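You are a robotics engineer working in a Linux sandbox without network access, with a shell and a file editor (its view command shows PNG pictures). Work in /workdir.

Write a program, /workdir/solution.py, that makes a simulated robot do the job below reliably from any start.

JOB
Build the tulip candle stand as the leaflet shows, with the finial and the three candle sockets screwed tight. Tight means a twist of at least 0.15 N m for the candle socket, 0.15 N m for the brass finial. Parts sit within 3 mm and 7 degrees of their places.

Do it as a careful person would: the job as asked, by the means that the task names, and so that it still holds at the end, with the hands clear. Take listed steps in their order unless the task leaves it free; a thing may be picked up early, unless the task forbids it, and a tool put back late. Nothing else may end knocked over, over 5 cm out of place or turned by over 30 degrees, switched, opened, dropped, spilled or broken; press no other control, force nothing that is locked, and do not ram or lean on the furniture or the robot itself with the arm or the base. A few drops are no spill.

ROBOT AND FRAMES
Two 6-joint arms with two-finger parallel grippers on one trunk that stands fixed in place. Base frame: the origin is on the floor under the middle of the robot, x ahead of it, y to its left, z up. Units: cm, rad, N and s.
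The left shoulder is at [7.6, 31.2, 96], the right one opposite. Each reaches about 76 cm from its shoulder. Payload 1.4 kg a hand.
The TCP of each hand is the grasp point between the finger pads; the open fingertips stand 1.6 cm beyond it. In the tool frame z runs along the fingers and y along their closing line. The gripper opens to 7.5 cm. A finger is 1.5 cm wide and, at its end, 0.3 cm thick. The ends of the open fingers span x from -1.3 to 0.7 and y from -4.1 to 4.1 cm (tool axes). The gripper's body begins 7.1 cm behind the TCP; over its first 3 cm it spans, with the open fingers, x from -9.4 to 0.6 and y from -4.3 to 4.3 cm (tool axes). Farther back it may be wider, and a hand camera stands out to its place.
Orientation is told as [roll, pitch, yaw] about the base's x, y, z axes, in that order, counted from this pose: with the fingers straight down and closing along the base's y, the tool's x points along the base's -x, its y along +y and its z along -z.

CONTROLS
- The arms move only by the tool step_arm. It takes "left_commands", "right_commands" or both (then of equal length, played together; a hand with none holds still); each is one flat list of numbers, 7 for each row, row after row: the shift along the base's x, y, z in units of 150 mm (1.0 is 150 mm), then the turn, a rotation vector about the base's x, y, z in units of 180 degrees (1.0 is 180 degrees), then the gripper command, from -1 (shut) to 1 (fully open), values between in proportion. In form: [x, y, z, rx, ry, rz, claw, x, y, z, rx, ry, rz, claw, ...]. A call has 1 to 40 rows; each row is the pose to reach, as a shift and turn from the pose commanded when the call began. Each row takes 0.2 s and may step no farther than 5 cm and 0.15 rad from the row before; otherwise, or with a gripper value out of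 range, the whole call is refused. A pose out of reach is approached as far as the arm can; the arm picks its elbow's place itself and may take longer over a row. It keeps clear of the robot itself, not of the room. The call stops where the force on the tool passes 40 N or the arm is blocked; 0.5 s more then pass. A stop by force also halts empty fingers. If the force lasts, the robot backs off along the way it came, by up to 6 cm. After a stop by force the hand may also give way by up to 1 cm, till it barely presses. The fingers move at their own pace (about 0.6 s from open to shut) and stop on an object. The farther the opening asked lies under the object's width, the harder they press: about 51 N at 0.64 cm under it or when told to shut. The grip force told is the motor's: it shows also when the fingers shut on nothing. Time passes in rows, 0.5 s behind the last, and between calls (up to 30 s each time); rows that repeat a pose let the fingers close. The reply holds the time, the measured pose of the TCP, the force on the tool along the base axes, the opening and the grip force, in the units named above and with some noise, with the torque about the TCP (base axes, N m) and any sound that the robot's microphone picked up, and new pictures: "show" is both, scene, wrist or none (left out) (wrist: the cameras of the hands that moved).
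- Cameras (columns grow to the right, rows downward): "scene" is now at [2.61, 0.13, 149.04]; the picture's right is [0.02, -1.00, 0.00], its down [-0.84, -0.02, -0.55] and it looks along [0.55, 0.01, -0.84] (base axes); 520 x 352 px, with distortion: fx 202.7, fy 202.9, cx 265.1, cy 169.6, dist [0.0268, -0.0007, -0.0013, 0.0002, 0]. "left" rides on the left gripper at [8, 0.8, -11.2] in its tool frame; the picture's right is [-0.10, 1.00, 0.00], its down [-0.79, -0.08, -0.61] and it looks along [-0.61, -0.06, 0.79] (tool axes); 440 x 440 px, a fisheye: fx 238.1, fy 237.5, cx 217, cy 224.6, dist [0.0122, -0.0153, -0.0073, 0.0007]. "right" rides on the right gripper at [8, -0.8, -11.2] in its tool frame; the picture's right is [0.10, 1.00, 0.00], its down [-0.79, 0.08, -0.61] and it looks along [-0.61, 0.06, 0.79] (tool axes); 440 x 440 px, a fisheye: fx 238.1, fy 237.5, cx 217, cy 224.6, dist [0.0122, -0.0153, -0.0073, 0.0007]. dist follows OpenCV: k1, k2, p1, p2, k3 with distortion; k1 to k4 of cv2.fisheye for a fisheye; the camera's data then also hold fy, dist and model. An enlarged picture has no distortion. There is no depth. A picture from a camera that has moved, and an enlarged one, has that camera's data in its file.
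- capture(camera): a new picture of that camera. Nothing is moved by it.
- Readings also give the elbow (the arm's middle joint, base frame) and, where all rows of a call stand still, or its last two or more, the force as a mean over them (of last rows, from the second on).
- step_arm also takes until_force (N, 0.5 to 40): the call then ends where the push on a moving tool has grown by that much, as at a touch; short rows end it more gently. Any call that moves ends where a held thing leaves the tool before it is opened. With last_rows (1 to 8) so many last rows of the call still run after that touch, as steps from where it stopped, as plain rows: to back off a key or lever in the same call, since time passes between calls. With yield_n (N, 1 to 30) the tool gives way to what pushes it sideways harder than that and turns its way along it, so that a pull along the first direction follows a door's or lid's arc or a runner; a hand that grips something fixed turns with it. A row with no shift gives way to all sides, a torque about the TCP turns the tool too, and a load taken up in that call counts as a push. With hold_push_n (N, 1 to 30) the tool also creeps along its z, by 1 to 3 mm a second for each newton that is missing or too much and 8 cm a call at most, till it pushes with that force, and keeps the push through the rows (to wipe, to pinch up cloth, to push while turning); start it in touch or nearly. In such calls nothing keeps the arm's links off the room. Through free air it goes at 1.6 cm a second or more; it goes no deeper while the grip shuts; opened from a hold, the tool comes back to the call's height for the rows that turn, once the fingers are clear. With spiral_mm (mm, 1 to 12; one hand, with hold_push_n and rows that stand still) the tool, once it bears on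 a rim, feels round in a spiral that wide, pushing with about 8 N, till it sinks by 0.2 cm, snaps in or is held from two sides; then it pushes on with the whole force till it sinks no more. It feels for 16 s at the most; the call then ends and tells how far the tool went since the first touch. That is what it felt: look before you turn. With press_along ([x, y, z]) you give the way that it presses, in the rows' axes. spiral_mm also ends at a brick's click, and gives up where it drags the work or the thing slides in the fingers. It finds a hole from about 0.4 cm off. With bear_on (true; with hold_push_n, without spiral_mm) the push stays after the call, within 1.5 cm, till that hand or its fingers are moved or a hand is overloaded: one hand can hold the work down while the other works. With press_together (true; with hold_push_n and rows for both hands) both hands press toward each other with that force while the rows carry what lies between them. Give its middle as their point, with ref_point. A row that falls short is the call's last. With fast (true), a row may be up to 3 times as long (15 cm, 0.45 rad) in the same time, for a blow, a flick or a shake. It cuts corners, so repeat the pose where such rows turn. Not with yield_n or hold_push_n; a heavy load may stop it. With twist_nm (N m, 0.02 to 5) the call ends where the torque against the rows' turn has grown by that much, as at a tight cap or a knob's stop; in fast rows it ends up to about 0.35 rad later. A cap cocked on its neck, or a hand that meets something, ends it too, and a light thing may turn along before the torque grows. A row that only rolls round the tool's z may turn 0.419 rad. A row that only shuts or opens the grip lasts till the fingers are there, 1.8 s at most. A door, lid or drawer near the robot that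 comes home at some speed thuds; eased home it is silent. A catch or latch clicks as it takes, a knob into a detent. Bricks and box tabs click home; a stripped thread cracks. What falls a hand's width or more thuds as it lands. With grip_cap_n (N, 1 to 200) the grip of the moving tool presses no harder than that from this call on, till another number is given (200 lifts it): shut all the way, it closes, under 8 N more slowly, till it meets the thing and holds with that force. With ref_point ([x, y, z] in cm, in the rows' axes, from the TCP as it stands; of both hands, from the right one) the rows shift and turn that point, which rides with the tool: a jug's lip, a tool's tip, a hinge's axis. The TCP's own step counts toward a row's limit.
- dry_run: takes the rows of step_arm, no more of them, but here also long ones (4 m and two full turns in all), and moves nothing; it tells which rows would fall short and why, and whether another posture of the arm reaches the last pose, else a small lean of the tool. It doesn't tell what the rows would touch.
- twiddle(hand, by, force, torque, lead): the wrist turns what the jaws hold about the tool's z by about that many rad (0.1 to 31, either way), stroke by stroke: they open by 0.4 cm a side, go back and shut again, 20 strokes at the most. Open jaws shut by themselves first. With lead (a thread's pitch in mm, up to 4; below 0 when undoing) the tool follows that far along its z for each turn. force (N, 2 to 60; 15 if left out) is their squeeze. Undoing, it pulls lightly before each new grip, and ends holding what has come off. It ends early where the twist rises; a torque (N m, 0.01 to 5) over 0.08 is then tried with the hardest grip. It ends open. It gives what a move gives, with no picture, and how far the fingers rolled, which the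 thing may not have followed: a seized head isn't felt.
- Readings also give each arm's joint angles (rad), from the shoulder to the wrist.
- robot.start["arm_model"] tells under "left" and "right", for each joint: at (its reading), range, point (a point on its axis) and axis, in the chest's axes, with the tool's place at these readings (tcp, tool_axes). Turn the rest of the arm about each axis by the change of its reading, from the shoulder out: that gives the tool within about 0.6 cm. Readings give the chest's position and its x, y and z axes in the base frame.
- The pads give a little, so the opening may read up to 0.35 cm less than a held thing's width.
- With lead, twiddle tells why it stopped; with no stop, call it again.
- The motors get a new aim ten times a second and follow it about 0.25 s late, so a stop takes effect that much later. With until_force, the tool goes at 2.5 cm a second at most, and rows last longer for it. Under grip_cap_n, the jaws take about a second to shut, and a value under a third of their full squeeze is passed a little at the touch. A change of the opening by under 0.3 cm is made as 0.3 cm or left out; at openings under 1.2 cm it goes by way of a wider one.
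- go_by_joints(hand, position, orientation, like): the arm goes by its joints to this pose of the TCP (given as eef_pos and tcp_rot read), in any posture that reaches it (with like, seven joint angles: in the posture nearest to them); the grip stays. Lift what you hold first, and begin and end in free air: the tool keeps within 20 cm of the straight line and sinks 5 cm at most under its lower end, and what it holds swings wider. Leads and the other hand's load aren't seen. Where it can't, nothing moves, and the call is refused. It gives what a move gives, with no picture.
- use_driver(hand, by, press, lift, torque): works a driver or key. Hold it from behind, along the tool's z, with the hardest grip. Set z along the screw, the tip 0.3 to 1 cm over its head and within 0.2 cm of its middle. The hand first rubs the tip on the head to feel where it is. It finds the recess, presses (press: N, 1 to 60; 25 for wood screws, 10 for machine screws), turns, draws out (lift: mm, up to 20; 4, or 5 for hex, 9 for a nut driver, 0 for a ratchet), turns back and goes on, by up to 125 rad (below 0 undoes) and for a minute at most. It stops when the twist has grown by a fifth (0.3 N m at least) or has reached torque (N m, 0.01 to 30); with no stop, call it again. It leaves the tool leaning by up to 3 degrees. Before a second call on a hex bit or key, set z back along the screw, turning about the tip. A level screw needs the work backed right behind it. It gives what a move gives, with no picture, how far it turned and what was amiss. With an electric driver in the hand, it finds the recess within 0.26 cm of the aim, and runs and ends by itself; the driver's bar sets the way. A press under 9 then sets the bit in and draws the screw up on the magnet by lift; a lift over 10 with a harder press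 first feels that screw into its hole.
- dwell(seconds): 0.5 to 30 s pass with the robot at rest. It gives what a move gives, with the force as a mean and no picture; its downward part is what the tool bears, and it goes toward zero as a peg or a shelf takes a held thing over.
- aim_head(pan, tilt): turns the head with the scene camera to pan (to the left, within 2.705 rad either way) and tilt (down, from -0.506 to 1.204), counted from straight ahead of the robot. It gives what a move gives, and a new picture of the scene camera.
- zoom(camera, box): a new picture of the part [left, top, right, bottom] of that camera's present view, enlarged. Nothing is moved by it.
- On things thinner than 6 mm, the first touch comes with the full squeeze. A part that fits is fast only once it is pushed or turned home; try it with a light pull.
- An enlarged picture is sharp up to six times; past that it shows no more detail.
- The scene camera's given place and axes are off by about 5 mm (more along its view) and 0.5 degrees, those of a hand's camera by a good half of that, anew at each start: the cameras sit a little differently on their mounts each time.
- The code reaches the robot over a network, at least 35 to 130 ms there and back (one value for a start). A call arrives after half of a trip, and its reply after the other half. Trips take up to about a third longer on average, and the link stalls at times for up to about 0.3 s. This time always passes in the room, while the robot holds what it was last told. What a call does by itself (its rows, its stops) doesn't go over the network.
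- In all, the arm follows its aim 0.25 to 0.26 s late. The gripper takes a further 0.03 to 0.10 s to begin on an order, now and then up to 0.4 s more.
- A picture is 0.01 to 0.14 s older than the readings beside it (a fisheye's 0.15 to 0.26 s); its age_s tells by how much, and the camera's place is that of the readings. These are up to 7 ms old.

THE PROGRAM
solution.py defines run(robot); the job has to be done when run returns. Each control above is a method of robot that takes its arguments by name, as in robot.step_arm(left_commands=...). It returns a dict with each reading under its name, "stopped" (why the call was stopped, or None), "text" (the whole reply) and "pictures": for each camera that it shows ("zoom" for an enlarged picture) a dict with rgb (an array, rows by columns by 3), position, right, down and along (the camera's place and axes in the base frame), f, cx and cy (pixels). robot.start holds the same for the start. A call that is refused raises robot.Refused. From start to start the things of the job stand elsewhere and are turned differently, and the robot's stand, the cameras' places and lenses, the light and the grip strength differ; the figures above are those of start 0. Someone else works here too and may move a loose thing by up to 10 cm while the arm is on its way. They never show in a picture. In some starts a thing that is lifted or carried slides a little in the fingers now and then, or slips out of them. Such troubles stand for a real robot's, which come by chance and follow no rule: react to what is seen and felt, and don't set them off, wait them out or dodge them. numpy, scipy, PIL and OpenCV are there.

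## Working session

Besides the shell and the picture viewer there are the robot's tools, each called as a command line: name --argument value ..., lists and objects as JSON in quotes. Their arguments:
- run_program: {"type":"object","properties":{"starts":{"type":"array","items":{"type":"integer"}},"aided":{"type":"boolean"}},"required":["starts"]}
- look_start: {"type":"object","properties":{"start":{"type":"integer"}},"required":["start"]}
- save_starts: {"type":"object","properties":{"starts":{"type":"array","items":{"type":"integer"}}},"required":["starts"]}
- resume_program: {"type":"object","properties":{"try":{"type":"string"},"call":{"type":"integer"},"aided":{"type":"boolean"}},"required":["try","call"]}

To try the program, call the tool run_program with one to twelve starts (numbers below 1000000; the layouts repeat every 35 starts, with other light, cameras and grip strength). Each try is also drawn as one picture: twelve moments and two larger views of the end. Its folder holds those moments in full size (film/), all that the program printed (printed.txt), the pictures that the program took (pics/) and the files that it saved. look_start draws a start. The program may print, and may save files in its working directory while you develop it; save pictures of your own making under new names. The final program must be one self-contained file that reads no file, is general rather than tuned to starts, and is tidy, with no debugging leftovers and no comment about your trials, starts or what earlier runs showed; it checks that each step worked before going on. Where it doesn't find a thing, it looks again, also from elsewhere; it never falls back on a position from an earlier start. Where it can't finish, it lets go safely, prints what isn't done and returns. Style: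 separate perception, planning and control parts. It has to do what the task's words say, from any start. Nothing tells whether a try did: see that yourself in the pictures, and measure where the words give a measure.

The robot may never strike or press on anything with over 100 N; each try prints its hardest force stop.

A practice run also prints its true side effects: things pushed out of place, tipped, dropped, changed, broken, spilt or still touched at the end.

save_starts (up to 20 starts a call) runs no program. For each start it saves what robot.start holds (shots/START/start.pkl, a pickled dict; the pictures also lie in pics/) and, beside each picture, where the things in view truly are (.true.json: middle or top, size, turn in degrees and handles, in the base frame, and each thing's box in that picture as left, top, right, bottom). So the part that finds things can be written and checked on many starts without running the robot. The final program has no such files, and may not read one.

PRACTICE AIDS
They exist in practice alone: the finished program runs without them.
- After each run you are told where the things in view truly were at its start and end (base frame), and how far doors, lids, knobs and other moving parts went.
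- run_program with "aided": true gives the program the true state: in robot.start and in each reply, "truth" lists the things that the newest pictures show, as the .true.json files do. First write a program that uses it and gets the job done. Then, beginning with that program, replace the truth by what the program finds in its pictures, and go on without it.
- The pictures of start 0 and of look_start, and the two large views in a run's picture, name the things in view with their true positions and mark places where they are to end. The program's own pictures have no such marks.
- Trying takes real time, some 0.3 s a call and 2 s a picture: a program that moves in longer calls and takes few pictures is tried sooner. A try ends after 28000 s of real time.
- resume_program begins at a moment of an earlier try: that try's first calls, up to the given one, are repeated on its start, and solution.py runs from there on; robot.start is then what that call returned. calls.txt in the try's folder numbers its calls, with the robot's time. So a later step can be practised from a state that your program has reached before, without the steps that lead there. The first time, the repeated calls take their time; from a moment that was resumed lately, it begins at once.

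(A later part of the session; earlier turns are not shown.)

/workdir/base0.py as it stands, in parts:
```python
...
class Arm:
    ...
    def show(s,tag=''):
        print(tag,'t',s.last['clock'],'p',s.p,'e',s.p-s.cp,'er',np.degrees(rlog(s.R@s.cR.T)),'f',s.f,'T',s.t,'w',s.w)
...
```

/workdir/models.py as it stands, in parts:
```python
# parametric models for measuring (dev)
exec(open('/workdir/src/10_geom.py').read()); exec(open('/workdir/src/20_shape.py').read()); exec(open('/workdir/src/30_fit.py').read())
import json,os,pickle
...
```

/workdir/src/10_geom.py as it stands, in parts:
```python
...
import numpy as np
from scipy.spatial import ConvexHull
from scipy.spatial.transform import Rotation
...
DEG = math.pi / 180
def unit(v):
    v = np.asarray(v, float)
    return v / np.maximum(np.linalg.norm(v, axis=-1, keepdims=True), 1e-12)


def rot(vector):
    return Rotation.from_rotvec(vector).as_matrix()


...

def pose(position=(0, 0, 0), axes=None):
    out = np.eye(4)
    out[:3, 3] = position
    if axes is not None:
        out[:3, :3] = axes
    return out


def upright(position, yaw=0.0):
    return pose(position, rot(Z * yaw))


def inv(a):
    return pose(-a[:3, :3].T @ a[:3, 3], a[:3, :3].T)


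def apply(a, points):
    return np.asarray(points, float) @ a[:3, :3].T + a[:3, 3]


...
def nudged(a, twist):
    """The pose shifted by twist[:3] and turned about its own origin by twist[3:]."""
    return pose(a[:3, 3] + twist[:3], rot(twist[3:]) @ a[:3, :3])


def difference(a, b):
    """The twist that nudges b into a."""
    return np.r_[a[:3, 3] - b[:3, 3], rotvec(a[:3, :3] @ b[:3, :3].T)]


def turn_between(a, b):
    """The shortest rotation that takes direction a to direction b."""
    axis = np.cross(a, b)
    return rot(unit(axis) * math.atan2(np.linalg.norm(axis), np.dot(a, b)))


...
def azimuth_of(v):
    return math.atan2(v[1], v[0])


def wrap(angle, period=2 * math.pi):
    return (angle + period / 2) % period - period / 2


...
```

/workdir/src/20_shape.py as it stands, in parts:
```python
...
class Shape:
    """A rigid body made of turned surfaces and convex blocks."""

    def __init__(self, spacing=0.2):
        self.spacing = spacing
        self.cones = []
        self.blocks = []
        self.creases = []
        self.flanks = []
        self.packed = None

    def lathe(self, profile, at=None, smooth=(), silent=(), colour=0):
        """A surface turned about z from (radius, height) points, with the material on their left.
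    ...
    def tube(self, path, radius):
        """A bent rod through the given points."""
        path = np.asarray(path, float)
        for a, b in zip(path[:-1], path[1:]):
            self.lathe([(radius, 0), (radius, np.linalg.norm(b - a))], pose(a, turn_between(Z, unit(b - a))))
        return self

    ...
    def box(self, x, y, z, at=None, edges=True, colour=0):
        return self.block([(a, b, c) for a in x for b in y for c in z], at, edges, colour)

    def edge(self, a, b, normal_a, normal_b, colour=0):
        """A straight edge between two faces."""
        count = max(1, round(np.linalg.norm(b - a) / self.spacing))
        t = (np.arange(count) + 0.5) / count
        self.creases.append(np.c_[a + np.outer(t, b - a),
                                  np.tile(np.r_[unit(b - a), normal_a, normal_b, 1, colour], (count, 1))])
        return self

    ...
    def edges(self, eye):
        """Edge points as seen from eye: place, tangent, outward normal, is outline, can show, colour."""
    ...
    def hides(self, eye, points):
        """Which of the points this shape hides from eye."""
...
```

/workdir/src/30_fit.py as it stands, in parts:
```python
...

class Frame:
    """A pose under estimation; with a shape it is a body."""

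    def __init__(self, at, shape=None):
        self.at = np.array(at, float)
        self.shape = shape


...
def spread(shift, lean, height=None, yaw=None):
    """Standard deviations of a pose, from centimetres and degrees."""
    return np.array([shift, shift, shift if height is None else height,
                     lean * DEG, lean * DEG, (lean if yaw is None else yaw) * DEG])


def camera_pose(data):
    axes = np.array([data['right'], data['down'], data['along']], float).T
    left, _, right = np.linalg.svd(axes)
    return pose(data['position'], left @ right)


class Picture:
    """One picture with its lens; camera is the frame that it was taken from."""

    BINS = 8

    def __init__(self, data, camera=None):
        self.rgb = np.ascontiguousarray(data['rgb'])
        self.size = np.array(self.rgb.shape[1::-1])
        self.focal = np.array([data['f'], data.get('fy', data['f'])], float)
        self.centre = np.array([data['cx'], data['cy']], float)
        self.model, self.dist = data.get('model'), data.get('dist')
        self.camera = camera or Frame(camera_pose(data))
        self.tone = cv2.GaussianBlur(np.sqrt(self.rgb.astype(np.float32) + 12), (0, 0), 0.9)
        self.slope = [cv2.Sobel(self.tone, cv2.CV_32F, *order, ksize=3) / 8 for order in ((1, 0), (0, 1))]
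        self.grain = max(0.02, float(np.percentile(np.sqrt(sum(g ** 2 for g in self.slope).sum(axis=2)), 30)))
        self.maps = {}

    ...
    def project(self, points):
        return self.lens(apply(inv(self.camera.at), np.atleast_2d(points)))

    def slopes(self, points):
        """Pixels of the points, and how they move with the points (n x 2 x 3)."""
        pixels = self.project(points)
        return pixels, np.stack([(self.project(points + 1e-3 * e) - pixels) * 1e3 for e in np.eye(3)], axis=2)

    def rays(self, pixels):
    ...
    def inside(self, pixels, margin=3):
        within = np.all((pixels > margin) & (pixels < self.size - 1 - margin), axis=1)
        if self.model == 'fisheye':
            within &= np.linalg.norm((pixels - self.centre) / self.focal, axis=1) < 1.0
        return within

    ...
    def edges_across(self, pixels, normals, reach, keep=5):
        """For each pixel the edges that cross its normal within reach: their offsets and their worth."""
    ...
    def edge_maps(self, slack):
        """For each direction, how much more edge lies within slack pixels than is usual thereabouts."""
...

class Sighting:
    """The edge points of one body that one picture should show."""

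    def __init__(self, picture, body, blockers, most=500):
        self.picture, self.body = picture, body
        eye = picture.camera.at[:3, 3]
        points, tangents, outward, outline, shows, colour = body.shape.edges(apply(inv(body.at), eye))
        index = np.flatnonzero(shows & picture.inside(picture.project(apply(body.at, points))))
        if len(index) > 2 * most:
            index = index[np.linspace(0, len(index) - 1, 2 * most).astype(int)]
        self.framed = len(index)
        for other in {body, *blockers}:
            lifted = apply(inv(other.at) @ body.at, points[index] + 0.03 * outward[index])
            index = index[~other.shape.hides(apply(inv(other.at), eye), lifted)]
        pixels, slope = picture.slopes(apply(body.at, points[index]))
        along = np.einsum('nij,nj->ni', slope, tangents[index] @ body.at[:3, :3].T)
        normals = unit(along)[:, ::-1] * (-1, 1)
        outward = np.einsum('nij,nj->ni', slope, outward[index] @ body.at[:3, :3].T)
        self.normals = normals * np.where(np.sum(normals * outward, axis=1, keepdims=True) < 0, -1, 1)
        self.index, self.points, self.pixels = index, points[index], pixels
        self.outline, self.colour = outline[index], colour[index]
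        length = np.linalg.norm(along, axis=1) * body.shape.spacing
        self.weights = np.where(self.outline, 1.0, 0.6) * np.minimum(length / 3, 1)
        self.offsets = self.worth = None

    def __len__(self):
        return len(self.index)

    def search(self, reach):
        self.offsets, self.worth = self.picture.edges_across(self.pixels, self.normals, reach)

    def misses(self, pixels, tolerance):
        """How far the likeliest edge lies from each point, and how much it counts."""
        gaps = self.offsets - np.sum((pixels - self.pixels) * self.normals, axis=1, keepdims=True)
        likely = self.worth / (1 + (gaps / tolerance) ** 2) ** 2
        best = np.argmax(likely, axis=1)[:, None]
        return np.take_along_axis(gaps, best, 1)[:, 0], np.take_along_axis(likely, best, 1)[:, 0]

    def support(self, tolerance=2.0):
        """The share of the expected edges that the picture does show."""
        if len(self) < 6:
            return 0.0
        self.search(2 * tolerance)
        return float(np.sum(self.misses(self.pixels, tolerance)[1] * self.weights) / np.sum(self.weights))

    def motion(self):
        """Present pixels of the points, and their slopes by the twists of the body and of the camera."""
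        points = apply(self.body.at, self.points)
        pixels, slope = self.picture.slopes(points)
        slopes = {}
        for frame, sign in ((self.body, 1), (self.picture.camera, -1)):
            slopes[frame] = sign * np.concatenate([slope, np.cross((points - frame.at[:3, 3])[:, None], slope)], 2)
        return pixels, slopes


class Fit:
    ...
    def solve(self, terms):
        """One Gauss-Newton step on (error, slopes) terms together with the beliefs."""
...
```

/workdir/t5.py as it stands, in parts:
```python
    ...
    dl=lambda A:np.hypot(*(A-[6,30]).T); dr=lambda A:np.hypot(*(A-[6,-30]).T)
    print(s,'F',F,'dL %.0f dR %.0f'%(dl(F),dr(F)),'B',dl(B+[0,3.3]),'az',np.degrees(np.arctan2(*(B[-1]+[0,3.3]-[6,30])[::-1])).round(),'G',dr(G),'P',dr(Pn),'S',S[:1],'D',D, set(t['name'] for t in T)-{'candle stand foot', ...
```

View /workdir/v/a.png

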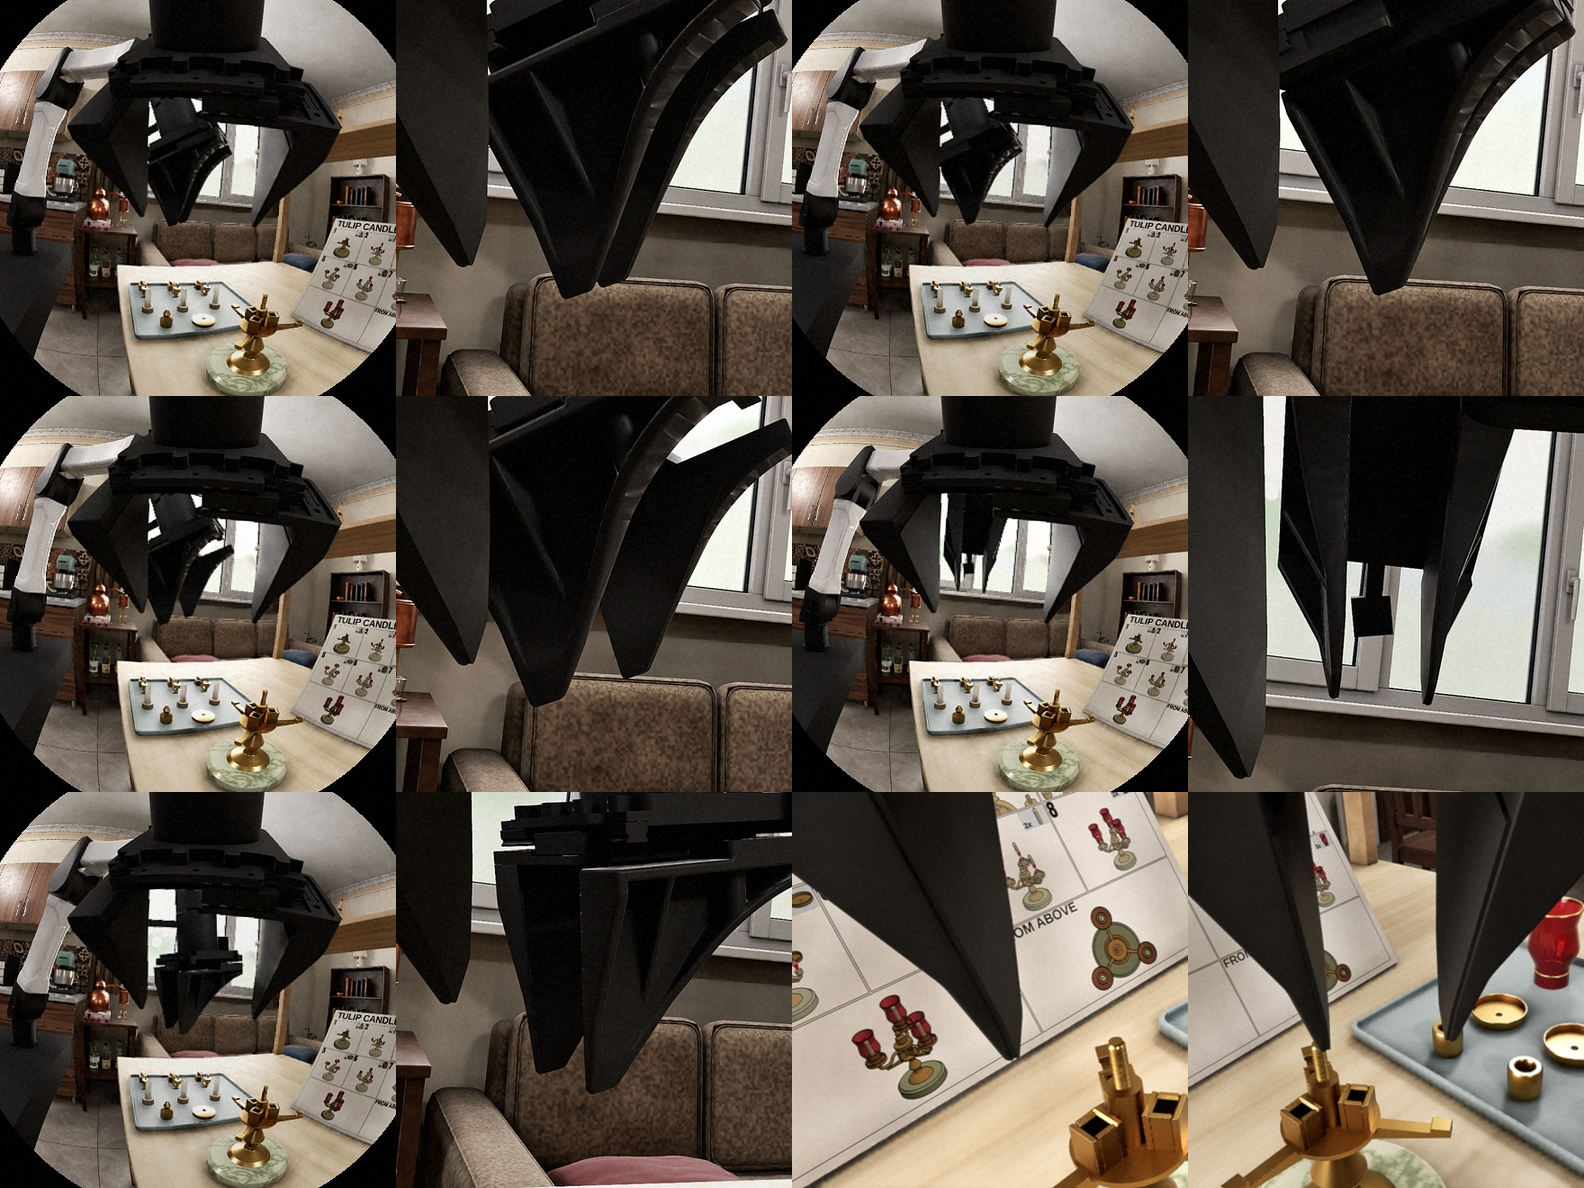

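```bash
cd /workdir && mkdir -p old && cp -r src old/src1 && sed -i "s#/workdir/src/#/workdir/old/src1/#g" models.py && python - <<'E'
s=open('src/10_geom.py').read()
s=s.replace('''def rot(vector):
    return Rotation.from_rotvec(vector).as_matrix()
''','''def rot(vector):
    return cv2.Rodrigues(np.array(vector, float))[0]
''')
s=s.replace('''def turn_between(a, b):''','''def between(a, b, share):
    return nudged(a, share * difference(b, a))


def lever(arm):
    """Carries a twist about one point over to a point that lies arm away from it."""
    out = np.eye(6)
    out[:3, 3:] = [[0, arm[2], -arm[1]], [-arm[2], 0, arm[0]], [arm[1], -arm[0], 0]]
    return out


def both(axes):
    """Turns the two halves of a twist."""
    out = np.zeros((6, 6))
    out[:3, :3] = out[3:, 3:] = axes
    return out


def turned_about(a, point, angle):
    """The pose turned about the vertical through a point."""
    return upright(point, angle) @ pose(-np.asarray(point)) @ a


def turn_between(a, b):''')
s=s.replace('from scipy.spatial import ConvexHull','from scipy.linalg import block_diag\nfrom scipy.spatial import ConvexHull')
open('src/10_geom.py','w').write(s)
E
cat > src/25_parts.py <<'E'

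# =====================================================================================
# What the parts look like, where they go and how they are held
# =====================================================================================

POCKET_RADIUS, PLATE_TOP, POCKET_TOP, POST_TOP, STUD_TOP = 1.8, 10.5, 12.5, 13.4, 15.8
CUP_REACH, CUP_TOP, CUP_STUD_TOP, PEG_TOP = 6.6, 3.6, 4.8, 3.1
TRAY_FLOOR = 0.6
THIRD = 2 * math.pi / 3


def foot_shape():
    shape = Shape().lathe([
        (0, 0), (6.8, 0), (6.8, 2.0), (6.2, 2.6), (3.6, 2.6), (3.0, 3.2), (1.1, 4.2), (0.9, 4.95), (1.75, 6.42),
        (0.79, 8.42), (1.39, 9.39), (2.9, 10.18), (2.9, PLATE_TOP), (0.85, PLATE_TOP), (0.85, POST_TOP),
        (0.37, POST_TOP), (0.37, STUD_TOP - 0.08), (0.29, STUD_TOP), (0, STUD_TOP)])
    for k in range(3):
        at = upright((0, 0, 0), k * THIRD)
        shape.box((POCKET_RADIUS - 0.82, POCKET_RADIUS + 0.82), (-0.82, 0.82), (PLATE_TOP + 0.002, POCKET_TOP), at)
        shape.block([(x, y, z) for y in (-0.38, 0.38)
                     for x, z in ((2.3, 9.59), (2.3, 10.49), (6.98, 10.29), (6.98, 10.49))], at)
        shape.box((5.94, 6.98), (-0.484, 0.484), (10.492, 10.88), at)
    return shape


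def branch_shape():
    shape = Shape().box((-0.55, 0.55), (-0.55, 0.55), (1.95, PEG_TOP)).box((-0.5, 0.5), (-0.5, 0.5), (0, 1.948))
    shape.tube([(x, 0, z) for x, z in ((0.55, 2.585), (1.46, 2.585), (2.27, 2.31), (3.19, 1.25), (4.06, 0.81),
                                       (5.45, 0.79), (6.33, 1.27), (6.66, 2.16))], 0.38)
    return shape.lathe([(0, 2.39), (0.48, 2.39), (0.88, 2.59), (0.88, CUP_TOP), (0.27, CUP_TOP),
                        (0.27, CUP_STUD_TOP - 0.08), (0.19, CUP_STUD_TOP), (0, CUP_STUD_TOP)], pose((CUP_REACH, 0, 0)))


class Kind:
    """One kind of part."""

    def __init__(self, name, shape, radius, height, grip_radius, tip_height, squeeze, grip_at=0.0):
        self.name, self.shape = name, shape
        self.radius, self.height = radius, height
        self.grip_radius, self.tip_height, self.squeeze = grip_radius, tip_height, squeeze
        self.grip_at = grip_at

    def __repr__(self):
        return self.name


FOOT = Kind('foot', foot_shape(), 6.8, STUD_TOP, 0.85, POCKET_TOP + 0.15, 200)
BRANCH = Kind('branch', branch_shape(), 0.9, CUP_STUD_TOP, 0.88, 2.3, 200, CUP_REACH)
DISC = Kind('locking disc', Shape().lathe([(0.42, 0.01), (0.42, 0), (2.59, 0), (2.59, 0.9), (0.42, 1.1), (0.42, 0.01)]),
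            2.6, 1.1, 2.59, 0.15, 25)
FINIAL = Kind('finial', Shape().lathe([(0, 0), (1.33, 0), (1.33, 1.8), (0.5, 2.41), (0.78, 3.09), (0.13, 4.3), (0, 4.3)]),
              1.35, 4.3, 1.33, 0.35, 25)
PAN = Kind('wax pan', Shape().lathe([(0.36, 0.01), (0.36, 0), (2.78, 0), (2.78, 0.96), (2.66, 0.96), (2.66, 0.15),
                                     (0.36, 0.15), (0.36, 0.01)]), 2.8, 1.0, 2.78, 0.15, 20)
SOCKET = Kind('candle socket', Shape().lathe([(0, 0), (1.435, 0), (1.435, 2.4), (1.28, 2.7), (0.9, 2.7), (0.75, 2.52),
                                              (0.75, 1.2), (0, 1.2)], smooth=(2, 5)), 1.45, 2.7, 1.435, 1.15, 25)
CANDLE = Kind('candle', Shape().lathe([(0, 0), (0.7, 0), (0.7, 5.59), (0.31, 6.2), (0, 6.2)], smooth=(2,)),
              0.7, 6.7, 0.7, 2.8, 12)
GLASS = Kind('glass', Shape().lathe([(1.7, 0.01), (1.7, 0), (1.88, 0), (1.88, 1.68), (1.88, 2.19), (2.76, 4.34), (2.52, 5.66),
                                     (2.3, 7.18), (2.82, 9.04), (2.61, 9.04), (2.1, 7.18), (1.7, 0.01)],
                                    smooth=(4, 5, 6, 7, 10)), 2.85, 9.05, 2.8, 3.6, 15)
RING = Shape().lathe([(0, 0), (1.385, 0), (1.385, 1.4), (0.8, 1.4), (0.8, 0.01)])
CRATE = Shape().box((-1.01, 1.01), (-1.01, 1.01), (0, 1.79))

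FULL_OPENING = 7.5
FINGER_TIP = np.array([0.69, 0.0, 1.45])
FINGER_SECTIONS = np.array([
    [(0.69, 0.0, 1.45), (-0.43, 0.0, 1.44), (-0.43, 0.28, 1.44), (0.69, 0.28, 1.45)],
    [(0.68, 0.02, -0.4), (-2.03, 0.02, -0.4), (-2.03, 0.69, -0.4), (0.68, 0.49, -0.4)],
    [(0.62, 0.11, -3.7), (-4.4, 0.11, -3.7), (-4.4, 0.93, -3.7), (0.62, 1.82, -3.7)],
    [(0.6, 0.2, -7.1), (-9.4, 0.2, -7.1), (-9.4, 1.5, -7.1), (0.6, 2.6, -7.1)]])


def gripper_shape(opening):
    """The two fingers, of which the outlines near the tips are known well, and the body behind them."""
    shape = Shape()
    for side in (1, -1):
        sections = (FINGER_SECTIONS + (0, opening / 2, 0)) * (1, side, 1)
        for i, (near, far) in enumerate(zip(sections[:-1], sections[1:])):
            shape.block(np.vstack([near, far]), edges=False)
            normals = unit(np.cross(np.roll(far, -1, 0) - near, far - np.roll(near, -1, 0)))
            normals *= np.sign(np.sum(normals * (near - near.mean(axis=0)), axis=1, keepdims=True))
            for j in range(4 if i < 2 else 0):
                shape.edge(near[j], far[j], normals[j - 1], normals[j], crease=False)
                if i == 0:
                    shape.edge(near[j], near[(j + 1) % 4], normals[j], Z, crease=False)
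    return shape.box((-9.4, 0.6), (-4.6, 4.6), (-10.1, -7.1), edges=False).box((-7.4, -1.4), (-3, 3), (-20, -10.1), edges=False)
E
python - <<'E'
s=open('/workdir/src/20_shape.py').read()
s=s.replace('''    def edge(self, a, b, normal_a, normal_b, colour=0):
        """A straight edge between two faces."""''','''    def edge(self, a, b, normal_a, normal_b, colour=0, crease=True):
        """A straight edge between two faces; unless it is a crease it shows only as an outline."""''')
s=s.replace('normal_a, normal_b, 1, colour]','normal_a, normal_b, crease, colour]')
open('/workdir/src/20_shape.py','w').write(s)
E
cat > src/30_estimate.py <<'E'

# =====================================================================================
# Perception: one joint estimate of where the cameras, the hands and the parts are
# =====================================================================================

def spread(shift, lean, height=None, yaw=None):
    """Standard deviations of a pose, from centimetres and degrees."""
    return np.array([shift, shift, shift if height is None else height,
                     lean * DEG, lean * DEG, (lean if yaw is None else yaw) * DEG])


class Estimate:
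    """A Gaussian over all the small corrections that the frames need."""

    def __init__(self):
        self.mean, self.cov = np.zeros(0), np.zeros((0, 0))

    def add(self, deviations):
        block = slice(len(self.mean), len(self.mean) + len(deviations))
        self.mean = np.r_[self.mean, np.zeros(len(deviations))]
        self.cov = block_diag(self.cov, np.diag(np.square(deviations)))
        return block

    def restart(self, block, deviations, rows=None):
        """Makes a block zero: a new unknown, or one that follows from the others by rows."""
        change = np.eye(len(self.mean))
        change[block] = 0 if rows is None else rows
        self.cov = change @ self.cov @ change.T
        self.mean = self.mean.copy()
        self.mean[block] = 0
        self.loosen(block, deviations)

    def loosen(self, block, deviations):
        self.cov = self.cov.copy()
        self.cov[block, block] += np.diag(np.square(deviations))

    def save(self):
        return self.mean, self.cov

    def restore(self, saved):
        self.mean, self.cov = saved

    def correct(self, errors, rows, prior=None):
        """One Gauss-Newton step that brings weighted errors, with their slopes, to terms with a prior."""
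        mean, cov = prior or self.save()
        information = rows.T @ rows
        pull = information @ (self.mean - mean) - rows.T @ errors
        cov = np.linalg.solve(np.eye(len(mean)) + cov @ information, cov)
        self.cov = (cov + cov.T) / 2
        self.mean = mean + self.cov @ pull


class Anchor:
    """A pose that is taken as given."""

    def __init__(self, estimate, at=None):
        self.estimate = estimate
        self.at = np.eye(4) if at is None else at

    def slope(self):
        return np.zeros((6, len(self.estimate.mean)))


class Frame:
    """An uncertain pose relative to a parent; with a shape it is a body."""

    def __init__(self, parent, nominal, deviations, shape=None):
        self.estimate, self.parent, self.nominal, self.shape = parent.estimate, parent, nominal, shape
        self.block = self.estimate.add(deviations)

    @property
    def local(self):
        return nudged(self.nominal, self.estimate.mean[self.block])

    @property
    def at(self):
        return self.parent.at @ self.local

    def slope(self):
        """How the frame's twist, in the base's axes, depends on the estimate."""
        above = self.parent.at
        rows = lever(above[:3, :3] @ self.local[:3, 3]) @ self.parent.slope()
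        rows[:, self.block] += both(above[:3, :3])
        return rows

    def seen_from(self, other):
        """The pose in another frame, and its slope in that frame's axes."""
        here, there = self.at, other.at
        return inv(there) @ here, both(there[:3, :3].T) @ (self.slope() - lever(here[:3, 3] - there[:3, 3]) @ other.slope())

    def doubt(self, other):
        """Standard deviations of the pose in another frame."""
        rows = self.seen_from(other)[1]
        return np.sqrt(np.maximum(np.sum(rows @ self.estimate.cov * rows, axis=1), 0))

    def put(self, parent, nominal, deviations):
        """Forgets where the frame was."""
        self.parent, self.nominal = parent, nominal
        self.estimate.restart(self.block, deviations)

    def attach(self, parent, deviations):
        """Lets the frame ride on another parent from where it is now."""
        nominal, rows = self.seen_from(parent)
        self.parent, self.nominal = parent, nominal
        self.estimate.restart(self.block, deviations, rows)

    def loosen(self, deviations):
        self.estimate.loosen(self.block, deviations)
E
python - <<'E'
s=open('/workdir/src/30_fit.py').read()
a=s.index('class Frame:'); b=s.index('def camera_pose')
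s=s[:a]+s[b:]
s=s.replace("def __init__(self, data, camera=None):","def __init__(self, data, camera):").replace("self.camera = camera or Frame(camera_pose(data))","self.camera = camera")
s=s.replace('''        pixels = self.project(points)
        return pixels, np.stack([(self.project(points + 1e-3 * e) - pixels) * 1e3 for e in np.eye(3)], axis=2)
''','''        nearby = self.project(np.vstack([points + 1e-3 * e for e in (0, X, Y, Z)])).reshape(4, -1, 2)
        return nearby[0], np.moveaxis(nearby[1:] - nearby[0], 0, 2) * 1e3
''')
s=s[:s.index('class Sighting:')]
s+='''class Sighting:
    """The edge points of one body that one picture should show."""

    def __init__(self, picture, body, blockers, most=500):
        self.picture, self.body = picture, body
        at, eye = body.at, picture.camera.at[:3, 3]
        points, tangents, outward, outline, shows, colour = body.shape.edges(apply(inv(at), eye))
        index = np.flatnonzero(shows & picture.inside(picture.project(apply(at, points))))
        spacing = body.shape.spacing * max(1.0, len(index) / (2 * most))
        if len(index) > 2 * most:
            index = index[np.linspace(0, len(index) - 1, 2 * most).astype(int)]
        self.framed = len(index)
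        lifted = apply(at, points + 0.03 * outward)
        for other in dict.fromkeys([body, *blockers]):
            back = inv(other.at)
            index = index[~other.shape.hides(apply(back, eye), apply(back, lifted[index]))]
        pixels, slope = picture.slopes(apply(at, points[index]))
        along = np.einsum('nij,nj->ni', slope, tangents[index] @ at[:3, :3].T)
        normals = unit(along)[:, ::-1] * (-1, 1)
        outward = np.einsum('nij,nj->ni', slope, outward[index] @ at[:3, :3].T)
        self.normals = normals * np.where(np.sum(normals * outward, axis=1, keepdims=True) < 0, -1, 1)
        self.points, self.pixels = points[index], pixels
        self.outline, self.colour = outline[index], colour[index]
        self.weights = np.where(self.outline, 1.0, 0.6) * np.minimum(np.linalg.norm(along, axis=1) * spacing / 3, 1)
        self.scale = float(np.median(np.linalg.norm(slope, axis=2))) if len(index) else 1.0
        self.offsets = self.worth = None

    def __len__(self):
        return len(self.points)

    def search(self, reach):
        self.offsets, self.worth = self.picture.edges_across(self.pixels, self.normals, reach)

    def misses(self, pixels, tolerance):
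        """How far the likeliest edge lies from each point, and how much it counts."""
        gaps = self.offsets - np.sum((pixels - self.pixels) * self.normals, axis=1, keepdims=True)
        likely = self.worth / (1 + (gaps / tolerance) ** 2) ** 2
        best = np.argmax(likely, axis=1)[:, None]
        return np.take_along_axis(gaps, best, 1)[:, 0], np.take_along_axis(likely, best, 1)[:, 0]

    def support(self, tolerance=2.5):
        """The share of the expected edges that the picture does show."""
        if len(self) < 6:
            return 0.0
        self.search(2 * tolerance)
        return float(np.sum(self.misses(self.pixels, tolerance)[1] * self.weights) / np.sum(self.weights))

    def motion(self):
        """Present pixels of the points, their slopes by the body's twist, and that twist's by the estimate."""
        body, camera = self.body.at, self.picture.camera.at
        points = apply(body, self.points)
        pixels, slope = self.picture.slopes(points)
        by_twist = np.concatenate([slope, np.cross((points - body[:3, 3])[:, None], slope)], 2)
        return pixels, by_twist, self.body.slope() - lever(body[:3, 3] - camera[:3, 3]) @ self.picture.camera.slope()

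    def doubt(self):
        """By how many pixels the points are uncertain."""
        _, by_twist, rows = self.motion()
        cov = rows @ self.body.estimate.cov @ rows.T
        return math.sqrt(max(0.0, np.mean(np.sum(by_twist @ cov * by_twist, axis=(1, 2)))))


class Fit:
    """Corrects the estimate until the bodies' edges lie on those in the pictures."""

    def __init__(self, estimate, pictures, bodies, blockers):
        self.estimate, self.pictures, self.bodies, self.blockers = estimate, pictures, bodies, blockers
        self.prior = estimate.save()

    def sighting(self, picture, body, most=400):
        return Sighting(picture, body, self.blockers, most)

    def undo(self):
        self.estimate.restore(self.prior)

    @staticmethod
    def condensed(errors, by_twist, rows):
        """The same least-squares term in six rows."""
        basis, triangle = np.linalg.qr(by_twist)
        return basis.T @ errors, triangle @ rows

    def step(self, terms, prior):
        if terms:
            errors, rows = zip(*terms)
            self.estimate.correct(np.concatenate(errors), np.vstack(rows), prior)

    def refine(self, tolerances=(5, 3, 2, 1.5), views=None, prior=None):
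        views = views or [(picture, body) for picture in self.pictures for body in self.bodies]
        for tolerance in tolerances:
            sightings = [s for s in (self.sighting(*view) for view in views) if len(s) >= 6]
            views = [(s.picture, s.body) for s in sightings]
            for s in sightings:
                s.search(2 * tolerance + 1)
            for _ in range(3):
                terms = []
                for s in sightings:
                    pixels, by_twist, rows = s.motion()
                    gaps, likely = s.misses(pixels, tolerance)
                    share = min(1.0, 100 / np.sum(s.weights))
                    noise = math.hypot(0.5 * tolerance, s.body.shape.error * s.scale)
                    weight = np.sqrt(likely * s.weights * share) / noise
                    across = np.einsum('ni,nij->nj', s.normals, by_twist)
                    terms.append(self.condensed(-gaps * weight, across * weight[:, None], rows))
                self.step(terms, prior or self.prior)
        return self

    def slide(self, picture, bodies, reach, turns=(0.0,), scales=(1.0,)):
        """Finds where in the picture, within reach pixels, the bodies' edges fit best, and moves them there."""
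        sightings = [s for s in (self.sighting(picture, body, 200) for body in bodies) if len(s) >= 6]
        if not sightings:
            return self
        pixels = np.vstack([s.pixels for s in sightings])
        normals = np.vstack([s.normals for s in sightings])
        weights = np.concatenate([s.weights for s in sightings])
        middle, best = pixels.mean(axis=0), (-np.inf, None)
        slack = 2 if np.ptp(pixels, axis=0).max() < 220 else 3
        span = int(reach) // slack * slack
        margin = span + 40
        maps = np.pad(picture.edge_maps(slack), ((0, 0), (margin, margin), (margin, margin)))
        steps = np.arange(-span, span + 1, slack)
        nearness = 1 - 0.15 * np.add.outer(steps ** 2, steps ** 2) / max(span, 1) ** 2
        for turn in turns:
            bins = np.round((np.arctan2(normals[:, 1], normals[:, 0]) + turn) / math.pi * picture.BINS).astype(int)
            for scale in scales:
                matrix = scale * rot(Z * turn)[:2, :2]
                moved = np.clip(np.round((pixels - middle) @ matrix.T + middle), -39, picture.size + 38)
                total = 0
                for (x, y), k, weight in zip(moved.astype(int) + margin, bins % picture.BINS, weights):
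                    total = total + weight * maps[k, y - span:y + span + 1:slack, x - span:x + span + 1:slack]
                total = total * nearness
                row, column = np.unravel_index(np.argmax(total), total.shape)
                if total[row, column] > best[0]:
                    best = total[row, column], (matrix, np.array([steps[column], steps[row]]))
        matrix, shift = best[1]
        before = self.estimate.save()
        for _ in range(3):
            terms = []
            for s in sightings:
                now, by_twist, rows = s.motion()
                weight = math.sqrt(3 / len(pixels)) / slack
                errors = now - ((s.pixels - middle) @ matrix.T + middle + shift)
                terms.append(self.condensed(errors.ravel() * weight, by_twist.reshape(-1, 6) * weight, rows))
            self.step(terms, before)
        return self

    def run(self):
        """Finds body after body in each picture, then fits them all together."""
        for picture in self.pictures:
            for body in self.bodies:
                sighting = self.sighting(picture, body, 150)
                doubt = sighting.doubt() if len(sighting) >= 12 else 0
                if doubt > 2:
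                    size = np.sqrt(np.mean(np.sum((sighting.pixels - sighting.pixels.mean(axis=0)) ** 2, axis=1)))
                    warp = min(0.03, 0.5 * doubt / size)
                    wide = doubt > 10
                    self.slide(picture, [body], min(3 * doubt + 4, 150), (0, -warp, warp) if wide else (0.0,),
                               (1, 1 - 1.5 * warp, 1 + 1.5 * warp) if wide else (1.0,))
                    self.refine((5, 3), [(picture, body)], self.estimate.save())
        return self.refine()

    def support(self, body):
        """The share of a body's expected edges that the pictures show, and how many points that rests on."""
        sightings = [self.sighting(picture, body) for picture in self.pictures]
        count = sum(len(s) for s in sightings)
        return sum(s.support() * len(s) for s in sightings) / max(count, 1), count
'''
open('/workdir/src/35_fit.py','w').write(s)
import os; os.remove('/workdir/src/30_fit.py')
s=open('/workdir/src/20_shape.py').read()
s=s.replace('''    def __init__(self, spacing=0.2):
        self.spacing = spacing
''','''    def __init__(self, spacing=0.15, error=0.03):
        self.spacing, self.error = spacing, error
''')
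open('/workdir/src/20_shape.py','w').write(s)
s=open('/workdir/src/25_parts.py').read()
s=s.replace('''behind them."""
    shape = Shape()''','''behind them."""
    shape = Shape(0.15, 0.1)''')
open('/workdir/src/25_parts.py','w').write(s)
E
```

```text
(no output)
```

```bash
cd /workdir && cat > src/50_arm.py <<'E'

# =====================================================================================
# Control: the arms
# =====================================================================================

FINGERS_DOWN = np.diag([-1.0, 1.0, -1.0])


def pointing(azimuth, tilt):
    """Tool axes with the closing line level and the fingers tilted from straight down toward an azimuth."""
    return rot(Z * azimuth) @ rot(-Y * tilt) @ FINGERS_DOWN


def eased(count):
    t = np.arange(1, count + 1) / count
    return t * t * (3 - 2 * t)


def line(start, goal, stride=1.5):
    """Tool poses, one a row, along a straight way that begins and ends gently."""
    twist = difference(goal, start)
    count = math.ceil(1.5 * max(np.linalg.norm(twist[:3]) / stride, np.linalg.norm(twist[3:]) / 0.08) + 0.5)
    return [nudged(start, share * twist) for share in eased(count)]


class Trouble(Exception):
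    """A step did not go as it should."""


class Chain:
    """The six joints of an arm."""

    USED = [0, 1, 3, 4, 5, 6]
    STRAIGHTEST_ELBOW = 0.45

    def __init__(self, model, chest):
        self.rest = np.array(model['at'], float)[self.USED]
        self.limits = np.array(model['range'], float)[self.USED]
        self.limits[2, 0] = self.STRAIGHTEST_ELBOW
        self.points = apply(chest, np.array(model['point'])[self.USED])
        self.axes = unit(np.array(model['axis'])[self.USED] @ chest[:3, :3].T)
        self.tool = chest @ pose(model['tcp'], square_up(np.array(model['tool_axes'], float).T))
        self.base = self.points[0]

    def forward(self, joints):
        """The tool's pose, its slope by the joints, and a point on each joint's axis."""
        turn, shift = np.eye(3), np.zeros(3)
        axes, points = np.zeros((2, 6, 3))
        for i, angle in enumerate(joints - self.rest):
            axes[i], points[i] = turn @ self.axes[i], turn @ self.points[i] + shift
            turn = turn @ rot(self.axes[i] * angle)
            shift = points[i] - turn @ self.points[i]
        tool = pose(shift, turn) @ self.tool
        return tool, np.vstack([np.cross(axes, tool[:3, 3] - points).T, axes.T]), points

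    def inverse(self, goal, joints=None):
        """Joint angles that put the tool at the goal, or None."""
        if joints is None:
            bearing = azimuth_of(goal[:3, 3] - self.base)
            turn = wrap(azimuth_of(goal[:3, 1]) - math.pi / 2 - bearing)
            joints = np.array([-bearing, 0.4, 1.6, 0.6, math.pi / 2, 0.8 * turn])
        for _ in range(25):
            tool, slope, _ = self.forward(joints)
            error = difference(goal, tool)
            if np.abs(error[:3]).max() < 2e-3 and np.abs(error[3:]).max() < 1e-4:
                return joints
            step = np.linalg.lstsq(slope, error, rcond=1e-6)[0]
            joints = joints + step * min(1.0, 0.5 / np.abs(step).max())
            joints[2] = max(joints[2], 0.33)
        return None

    def room(self, joints):
        """How far the joint nearest to a limit is from it."""
        if joints is None:
            return -1.0
        return float(min(np.min(joints - self.limits[:, 0]), np.min(self.limits[:, 1] - joints)))


class Play:
    """Learns by how much each joint stays behind its aim: a bias, and friction against the way it goes."""

    def __init__(self):
        self.value = np.c_[np.zeros(6), [0.0045, 0.0105, 0.0095, 0.0095, 0.0075, 0.007]]
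        self.cov = np.tile(np.diag([0.004, 0.002]) ** 2, (6, 1, 1))

    def lag(self, way):
        return self.value[:, 0] + way * self.value[:, 1]

    def drift(self, amount):
        self.cov[:, 0, 0] += amount ** 2
        self.cov[:, 1, 1] += (0.15 * amount) ** 2

    def learn(self, way, lag, moved):
        for i in np.flatnonzero(moved):
            row = np.array([1, way[i]])
            gain = self.cov[i] @ row / (row @ self.cov[i] @ row + 0.0013 ** 2)
            self.value[i] += gain * np.clip(lag[i] - row @ self.value[i], -0.02, 0.02)
            self.cov[i] -= np.outer(gain, row @ self.cov[i])


class Arm:
    """One arm. As a frame it is the tool where it truly is: the joints' readings plus estimated offsets."""

    OFFSETS = np.array([0.016, 0.016, 0.016, 0.032, 0.032, 0.032])
    BACKLASH = np.array([0.0022, 0.0008, 0.0003, 0.0003, 0.0006, 0.0008])
    STIFFNESS = np.array([80.0, 80.0, 80.0, 10.0, 10.0, 10.0])

    def __init__(self, robot, side, estimate):
        self.robot, self.side, self.estimate = robot, side, estimate
        self.sign = 1 if side == 'left' else -1
        start = robot.start
        self.chain = Chain(start['arm_model'][side], pose(start['chest position'], square_up(np.array(start['chest axes']).T)))
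        self.block = estimate.add(self.OFFSETS)
        self.play = Play()
        self.way, self.lash = np.zeros(6), np.zeros(6)
        self.joints, self.cached, self.shapes = None, (None, None), {}
        self.read(start)
        self.aim = self.joints
        self.opening, self.squeeze = FULL_OPENING, None
        self.held, self.load = None, 0.0
        self.lens = start['pictures'][side]
        self.camera = Frame(self, inv(self.reading) @ camera_pose(self.lens), spread(0.28, 0.35))

    def read(self, reply):
        """Takes in the readings of a reply."""
        side = self.side
        joints = np.array(reply[side + '_joint angles'], float)[Chain.USED]
        if self.joints is not None:
            travel = np.abs(joints - self.joints)
            self.lash = np.clip(self.lash + (joints - self.joints) / 0.003, -1, 1)
            wander = 0.0004 * np.minimum(travel / 0.01, 1) + 0.002 * np.sqrt(travel) * (1, 1, 1, 2, 2, 2)
            self.estimate.loosen(self.block, np.hypot(wander, 0.00015))
        self.joints = joints
        self.reading = pose(reply[side + '_eef_pos'], Rotation.from_euler('xyz', reply[side + '_tcp_rot']).as_matrix() @ FINGERS_DOWN)
        self.trim = inv(self.chain.forward(joints)[0]) @ self.reading
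        self.force = np.array(reply.get(side + '_mean force', reply[side + '_force']), float)
        self.torque = np.array(reply[side + '_wrist_torque'], float)
        self.width = reply[side + '_grip_width']
        self.cached = (None, None)

    @property
    def offsets(self):
        return self.estimate.mean[self.block]

    def posture(self):
        if self.cached[0] is not self.estimate.mean:
            self.cached = self.estimate.mean, self.chain.forward(self.joints + self.offsets - self.BACKLASH * self.lash)
        return self.cached[1]

    @property
    def at(self):
        return self.posture()[0] @ self.trim

    def slope(self):
        rows = np.zeros((6, len(self.estimate.mean)))
        rows[:, self.block] = self.posture()[1]
        return rows

    @property
    def shape(self):
        width = round(self.width, 2)
        if width not in self.shapes:
            self.shapes = {width: gripper_shape(width)}
        return self.shapes[width]

    def solve(self, goal, near=None):
        """The joint readings at which the tool truly is at the goal, or None."""
        joints = self.chain.inverse(goal @ inv(self.trim), None if near is None else near + self.offsets)
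        return None if joints is None else joints - self.offsets

    def tool_at(self, joints):
        return self.chain.forward(joints + self.offsets)[0] @ self.trim

    def give(self, joints, force, torque=(0, 0, 0)):
        """By how much the aims must lead the joints for the tool to exert a force and a torque."""
        return self.chain.forward(joints)[1].T @ np.r_[np.asarray(force) / 100, torque] / self.STIFFNESS

    def track(self, path):
        """The joint readings along a path of tool poses."""
        joints, track = self.joints, []
        for goal in path:
            joints = self.solve(goal, joints)
            if self.chain.room(joints) < 0.025:
                raise Trouble('the %s arm does not reach' % self.side)
            track.append(joints)
        return track

    def aims_for(self, track):
        """Aims that make the joints follow a track in spite of friction, backlash and load."""
        reached, way, aims = self.joints - self.BACKLASH * self.lash, self.way.copy(), []
        aim = self.aim - self.give(self.joints, Z * self.load)
        for joints in track:
            moves = np.abs(joints - reached) > np.where(np.sign(joints - reached) == way, 0.0003, 0.0008)
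            way = np.where(moves, np.sign(joints - reached), way)
            reached = np.where(moves, joints, reached)
            aim = np.where(moves, joints + self.BACKLASH * way + self.play.lag(way), aim)
            aims.append(aim + self.give(joints, Z * self.load))
        return aims, way

    def send(self, aims, openings=None, **options):
        """Plays joint aims as rows of step_arm; tells why it was stopped, if it was."""
        openings = [self.opening] * len(aims) if openings is None else openings
        rows, last = [], self.aim
        for aim, opening in zip(aims, openings):
            step = difference(self.chain.forward(aim)[0], self.chain.forward(last)[0])
            parts = math.ceil(max(np.linalg.norm(step[:3]) / 4.6, np.linalg.norm(step[3:]) / 0.14, 0.5))
            rows += [(last + (aim - last) * (k + 1) / parts, opening) for k in range(parts)]
            last = aim
        for first in range(0, len(rows), 40):
            origin, commands = self.chain.forward(self.aim)[0], []
            for aim, opening in rows[first:first + 40]:
                step = difference(self.chain.forward(aim)[0], origin)
                commands += [*(step[:3] / 15), *(step[3:] / math.pi), 2 * opening / FULL_OPENING - 1]
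            reply = self.robot.step_arm(**{self.side + '_commands': [float(c) for c in commands]}, **options)
            self.read(reply)
            self.aim, self.opening = aim, opening
            if reply['stopped']:
                self.aim = self.joints
                return reply['stopped']
        return None

    def follow(self, track, free=True, **options):
        """Moves along a track of joint readings; in free air, learns from where the joints come to rest."""
        before = self.joints
        aims, way = self.aims_for(track)
        stopped = self.send(aims + aims[-1:], **options)
        if stopped:
            raise Trouble('the %s arm was stopped: %s' % (self.side, stopped))
        self.way = way
        self.play.drift(0.0006 + 0.005 * min(1.0, np.abs(self.joints - before).max()))
        if free:
            moved = np.ptp(np.vstack([before, *track]), axis=0) > 0.004
            self.play.learn(way, self.aim - self.joints - self.give(self.joints, Z * self.load), moved)

    def move(self, goal, stride=1.5, **options):
        self.follow(self.track(line(self.at, goal, stride)), **options)

    def grip(self, opening, squeeze=None):
        """Opens or shuts the fingers where the hand is."""
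        options = {} if squeeze in (None, self.squeeze) else {'grip_cap_n': squeeze}
        self.squeeze = squeeze or self.squeeze
        opening = min(opening, FULL_OPENING)
        return self.send([self.aim] * 2, [opening] * 2, **options)

    def park_at(self, goal):
        """Goes to a pose in free air by the robot's own joint motion, which also tells the aim exactly."""
        joints = self.chain.inverse(goal)
        angles = Rotation.from_matrix(goal[:3, :3] @ FINGERS_DOWN).as_euler('xyz')
        self.read(self.robot.go_by_joints(hand=self.side, position=[float(v) for v in goal[:3, 3]],
                                          orientation=[float(v) for v in angles],
                                          like=[float(v) for v in np.insert(joints, 2, 0)]))
        self.aim, self.way = joints, np.sign(joints - self.joints)
E
python - <<'E'
s=open('/workdir/src/10_geom.py').read()
s=s.replace('''def pose(position''','''def square_up(matrix):
    left, _, right = np.linalg.svd(matrix)
    return left @ right


def pose(position''')
open('/workdir/src/10_geom.py','w').write(s)
s=open('/workdir/src/35_fit.py').read()
a=s.index("    axes = np.array([data['right']"); b=s.index("class Picture")
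s=s[:a]+"    return pose(data['position'], square_up(np.array([data['right'], data['down'], data['along']], float).T))\n\n\n"+s[b:]
open('/workdir/src/35_fit.py','w').write(s)
E
cat > t9.py <<'E'
import glob,pickle,time
for f in sorted(glob.glob('src/*.py')): exec(open(f).read())
np.set_printoptions(precision=2,suppress=True,linewidth=170)
class R: start=pickle.load(open('shots/0/start.pkl','rb'))
e=Estimate(); A=Arm(R,'left',e); B=Arm(R,'right',e)
print(A.trim,A.camera.nominal)
for arm in (A,B):
  for p,az,t in (([40,0,90],-40,30),([40,0,90],20,30),([40,0,90],-100,30),([50,40,77],90,20),([30,35,77],-90,10),([25,45,100],0,15)):
    p=np.array(p)*[1,arm.sign,1]
    t0=time.time(); q=arm.solve(pose(p,pointing(az*DEG*arm.sign,t*DEG))); print(q,arm.chain.room(q),time.time()-t0)
E
python t9.py
```

```text
[[ 1.    0.   -0.    0.04]
 [-0.    1.    0.   -0.  ]
 [ 0.   -0.    1.    0.  ]
 [ 0.    0.    0.    1.  ]] [[ -0.1   -0.79  -0.61   8.03]
 [  1.    -0.08  -0.06   0.9 ]
 [  0.    -0.61   0.79 -11.17]
 [  0.     0.     0.     1.  ]]
[0.73 0.43 1.67 0.53 1.58 0.02] 1.009699948524271 0.0013375282287597656
[0.81 0.6  1.38 0.94 2.05 1.11] 0.5912535039844418 0.001378774642944336
[ 0.63  0.58  1.4   0.91  1.11 -1.05] 0.6260321256608324 0.0014233589172363281
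[-0.19  0.86  1.44  0.78  1.91  1.37] 0.6916913061601133 0.0016560554504394531
[-0.15  0.27  2.45  0.45  1.4  -1.72] 0.3406704016040287 0.0017049312591552734
[-0.67 -0.17  1.88  1.22  1.41 -0.65] 0.31527778146951 0.0016083717346191406
[0.73 0.43 1.67 0.53 1.58 0.03] 1.0090827833384655 0.002613544464111328
[0.81 0.6  1.37 0.95 2.05 1.11] 0.5900816919333005 0.0026092529296875
[0.63 0.58 1.4  0.91 1.11 5.23] -3.172932457553506 0.00393366813659668
[-0.19  0.86  1.43  0.78  1.91  1.37] 0.6891392934323242 0.0026421546936035156
[-0.15  0.27  2.46  0.45  1.4  -1.72] 0.34095543544386686 0.002911090850830078
[-0.67 -0.17  1.88  1.22  1.41 -0.65] 0.3146422547207022 0.0023260116577148438
```

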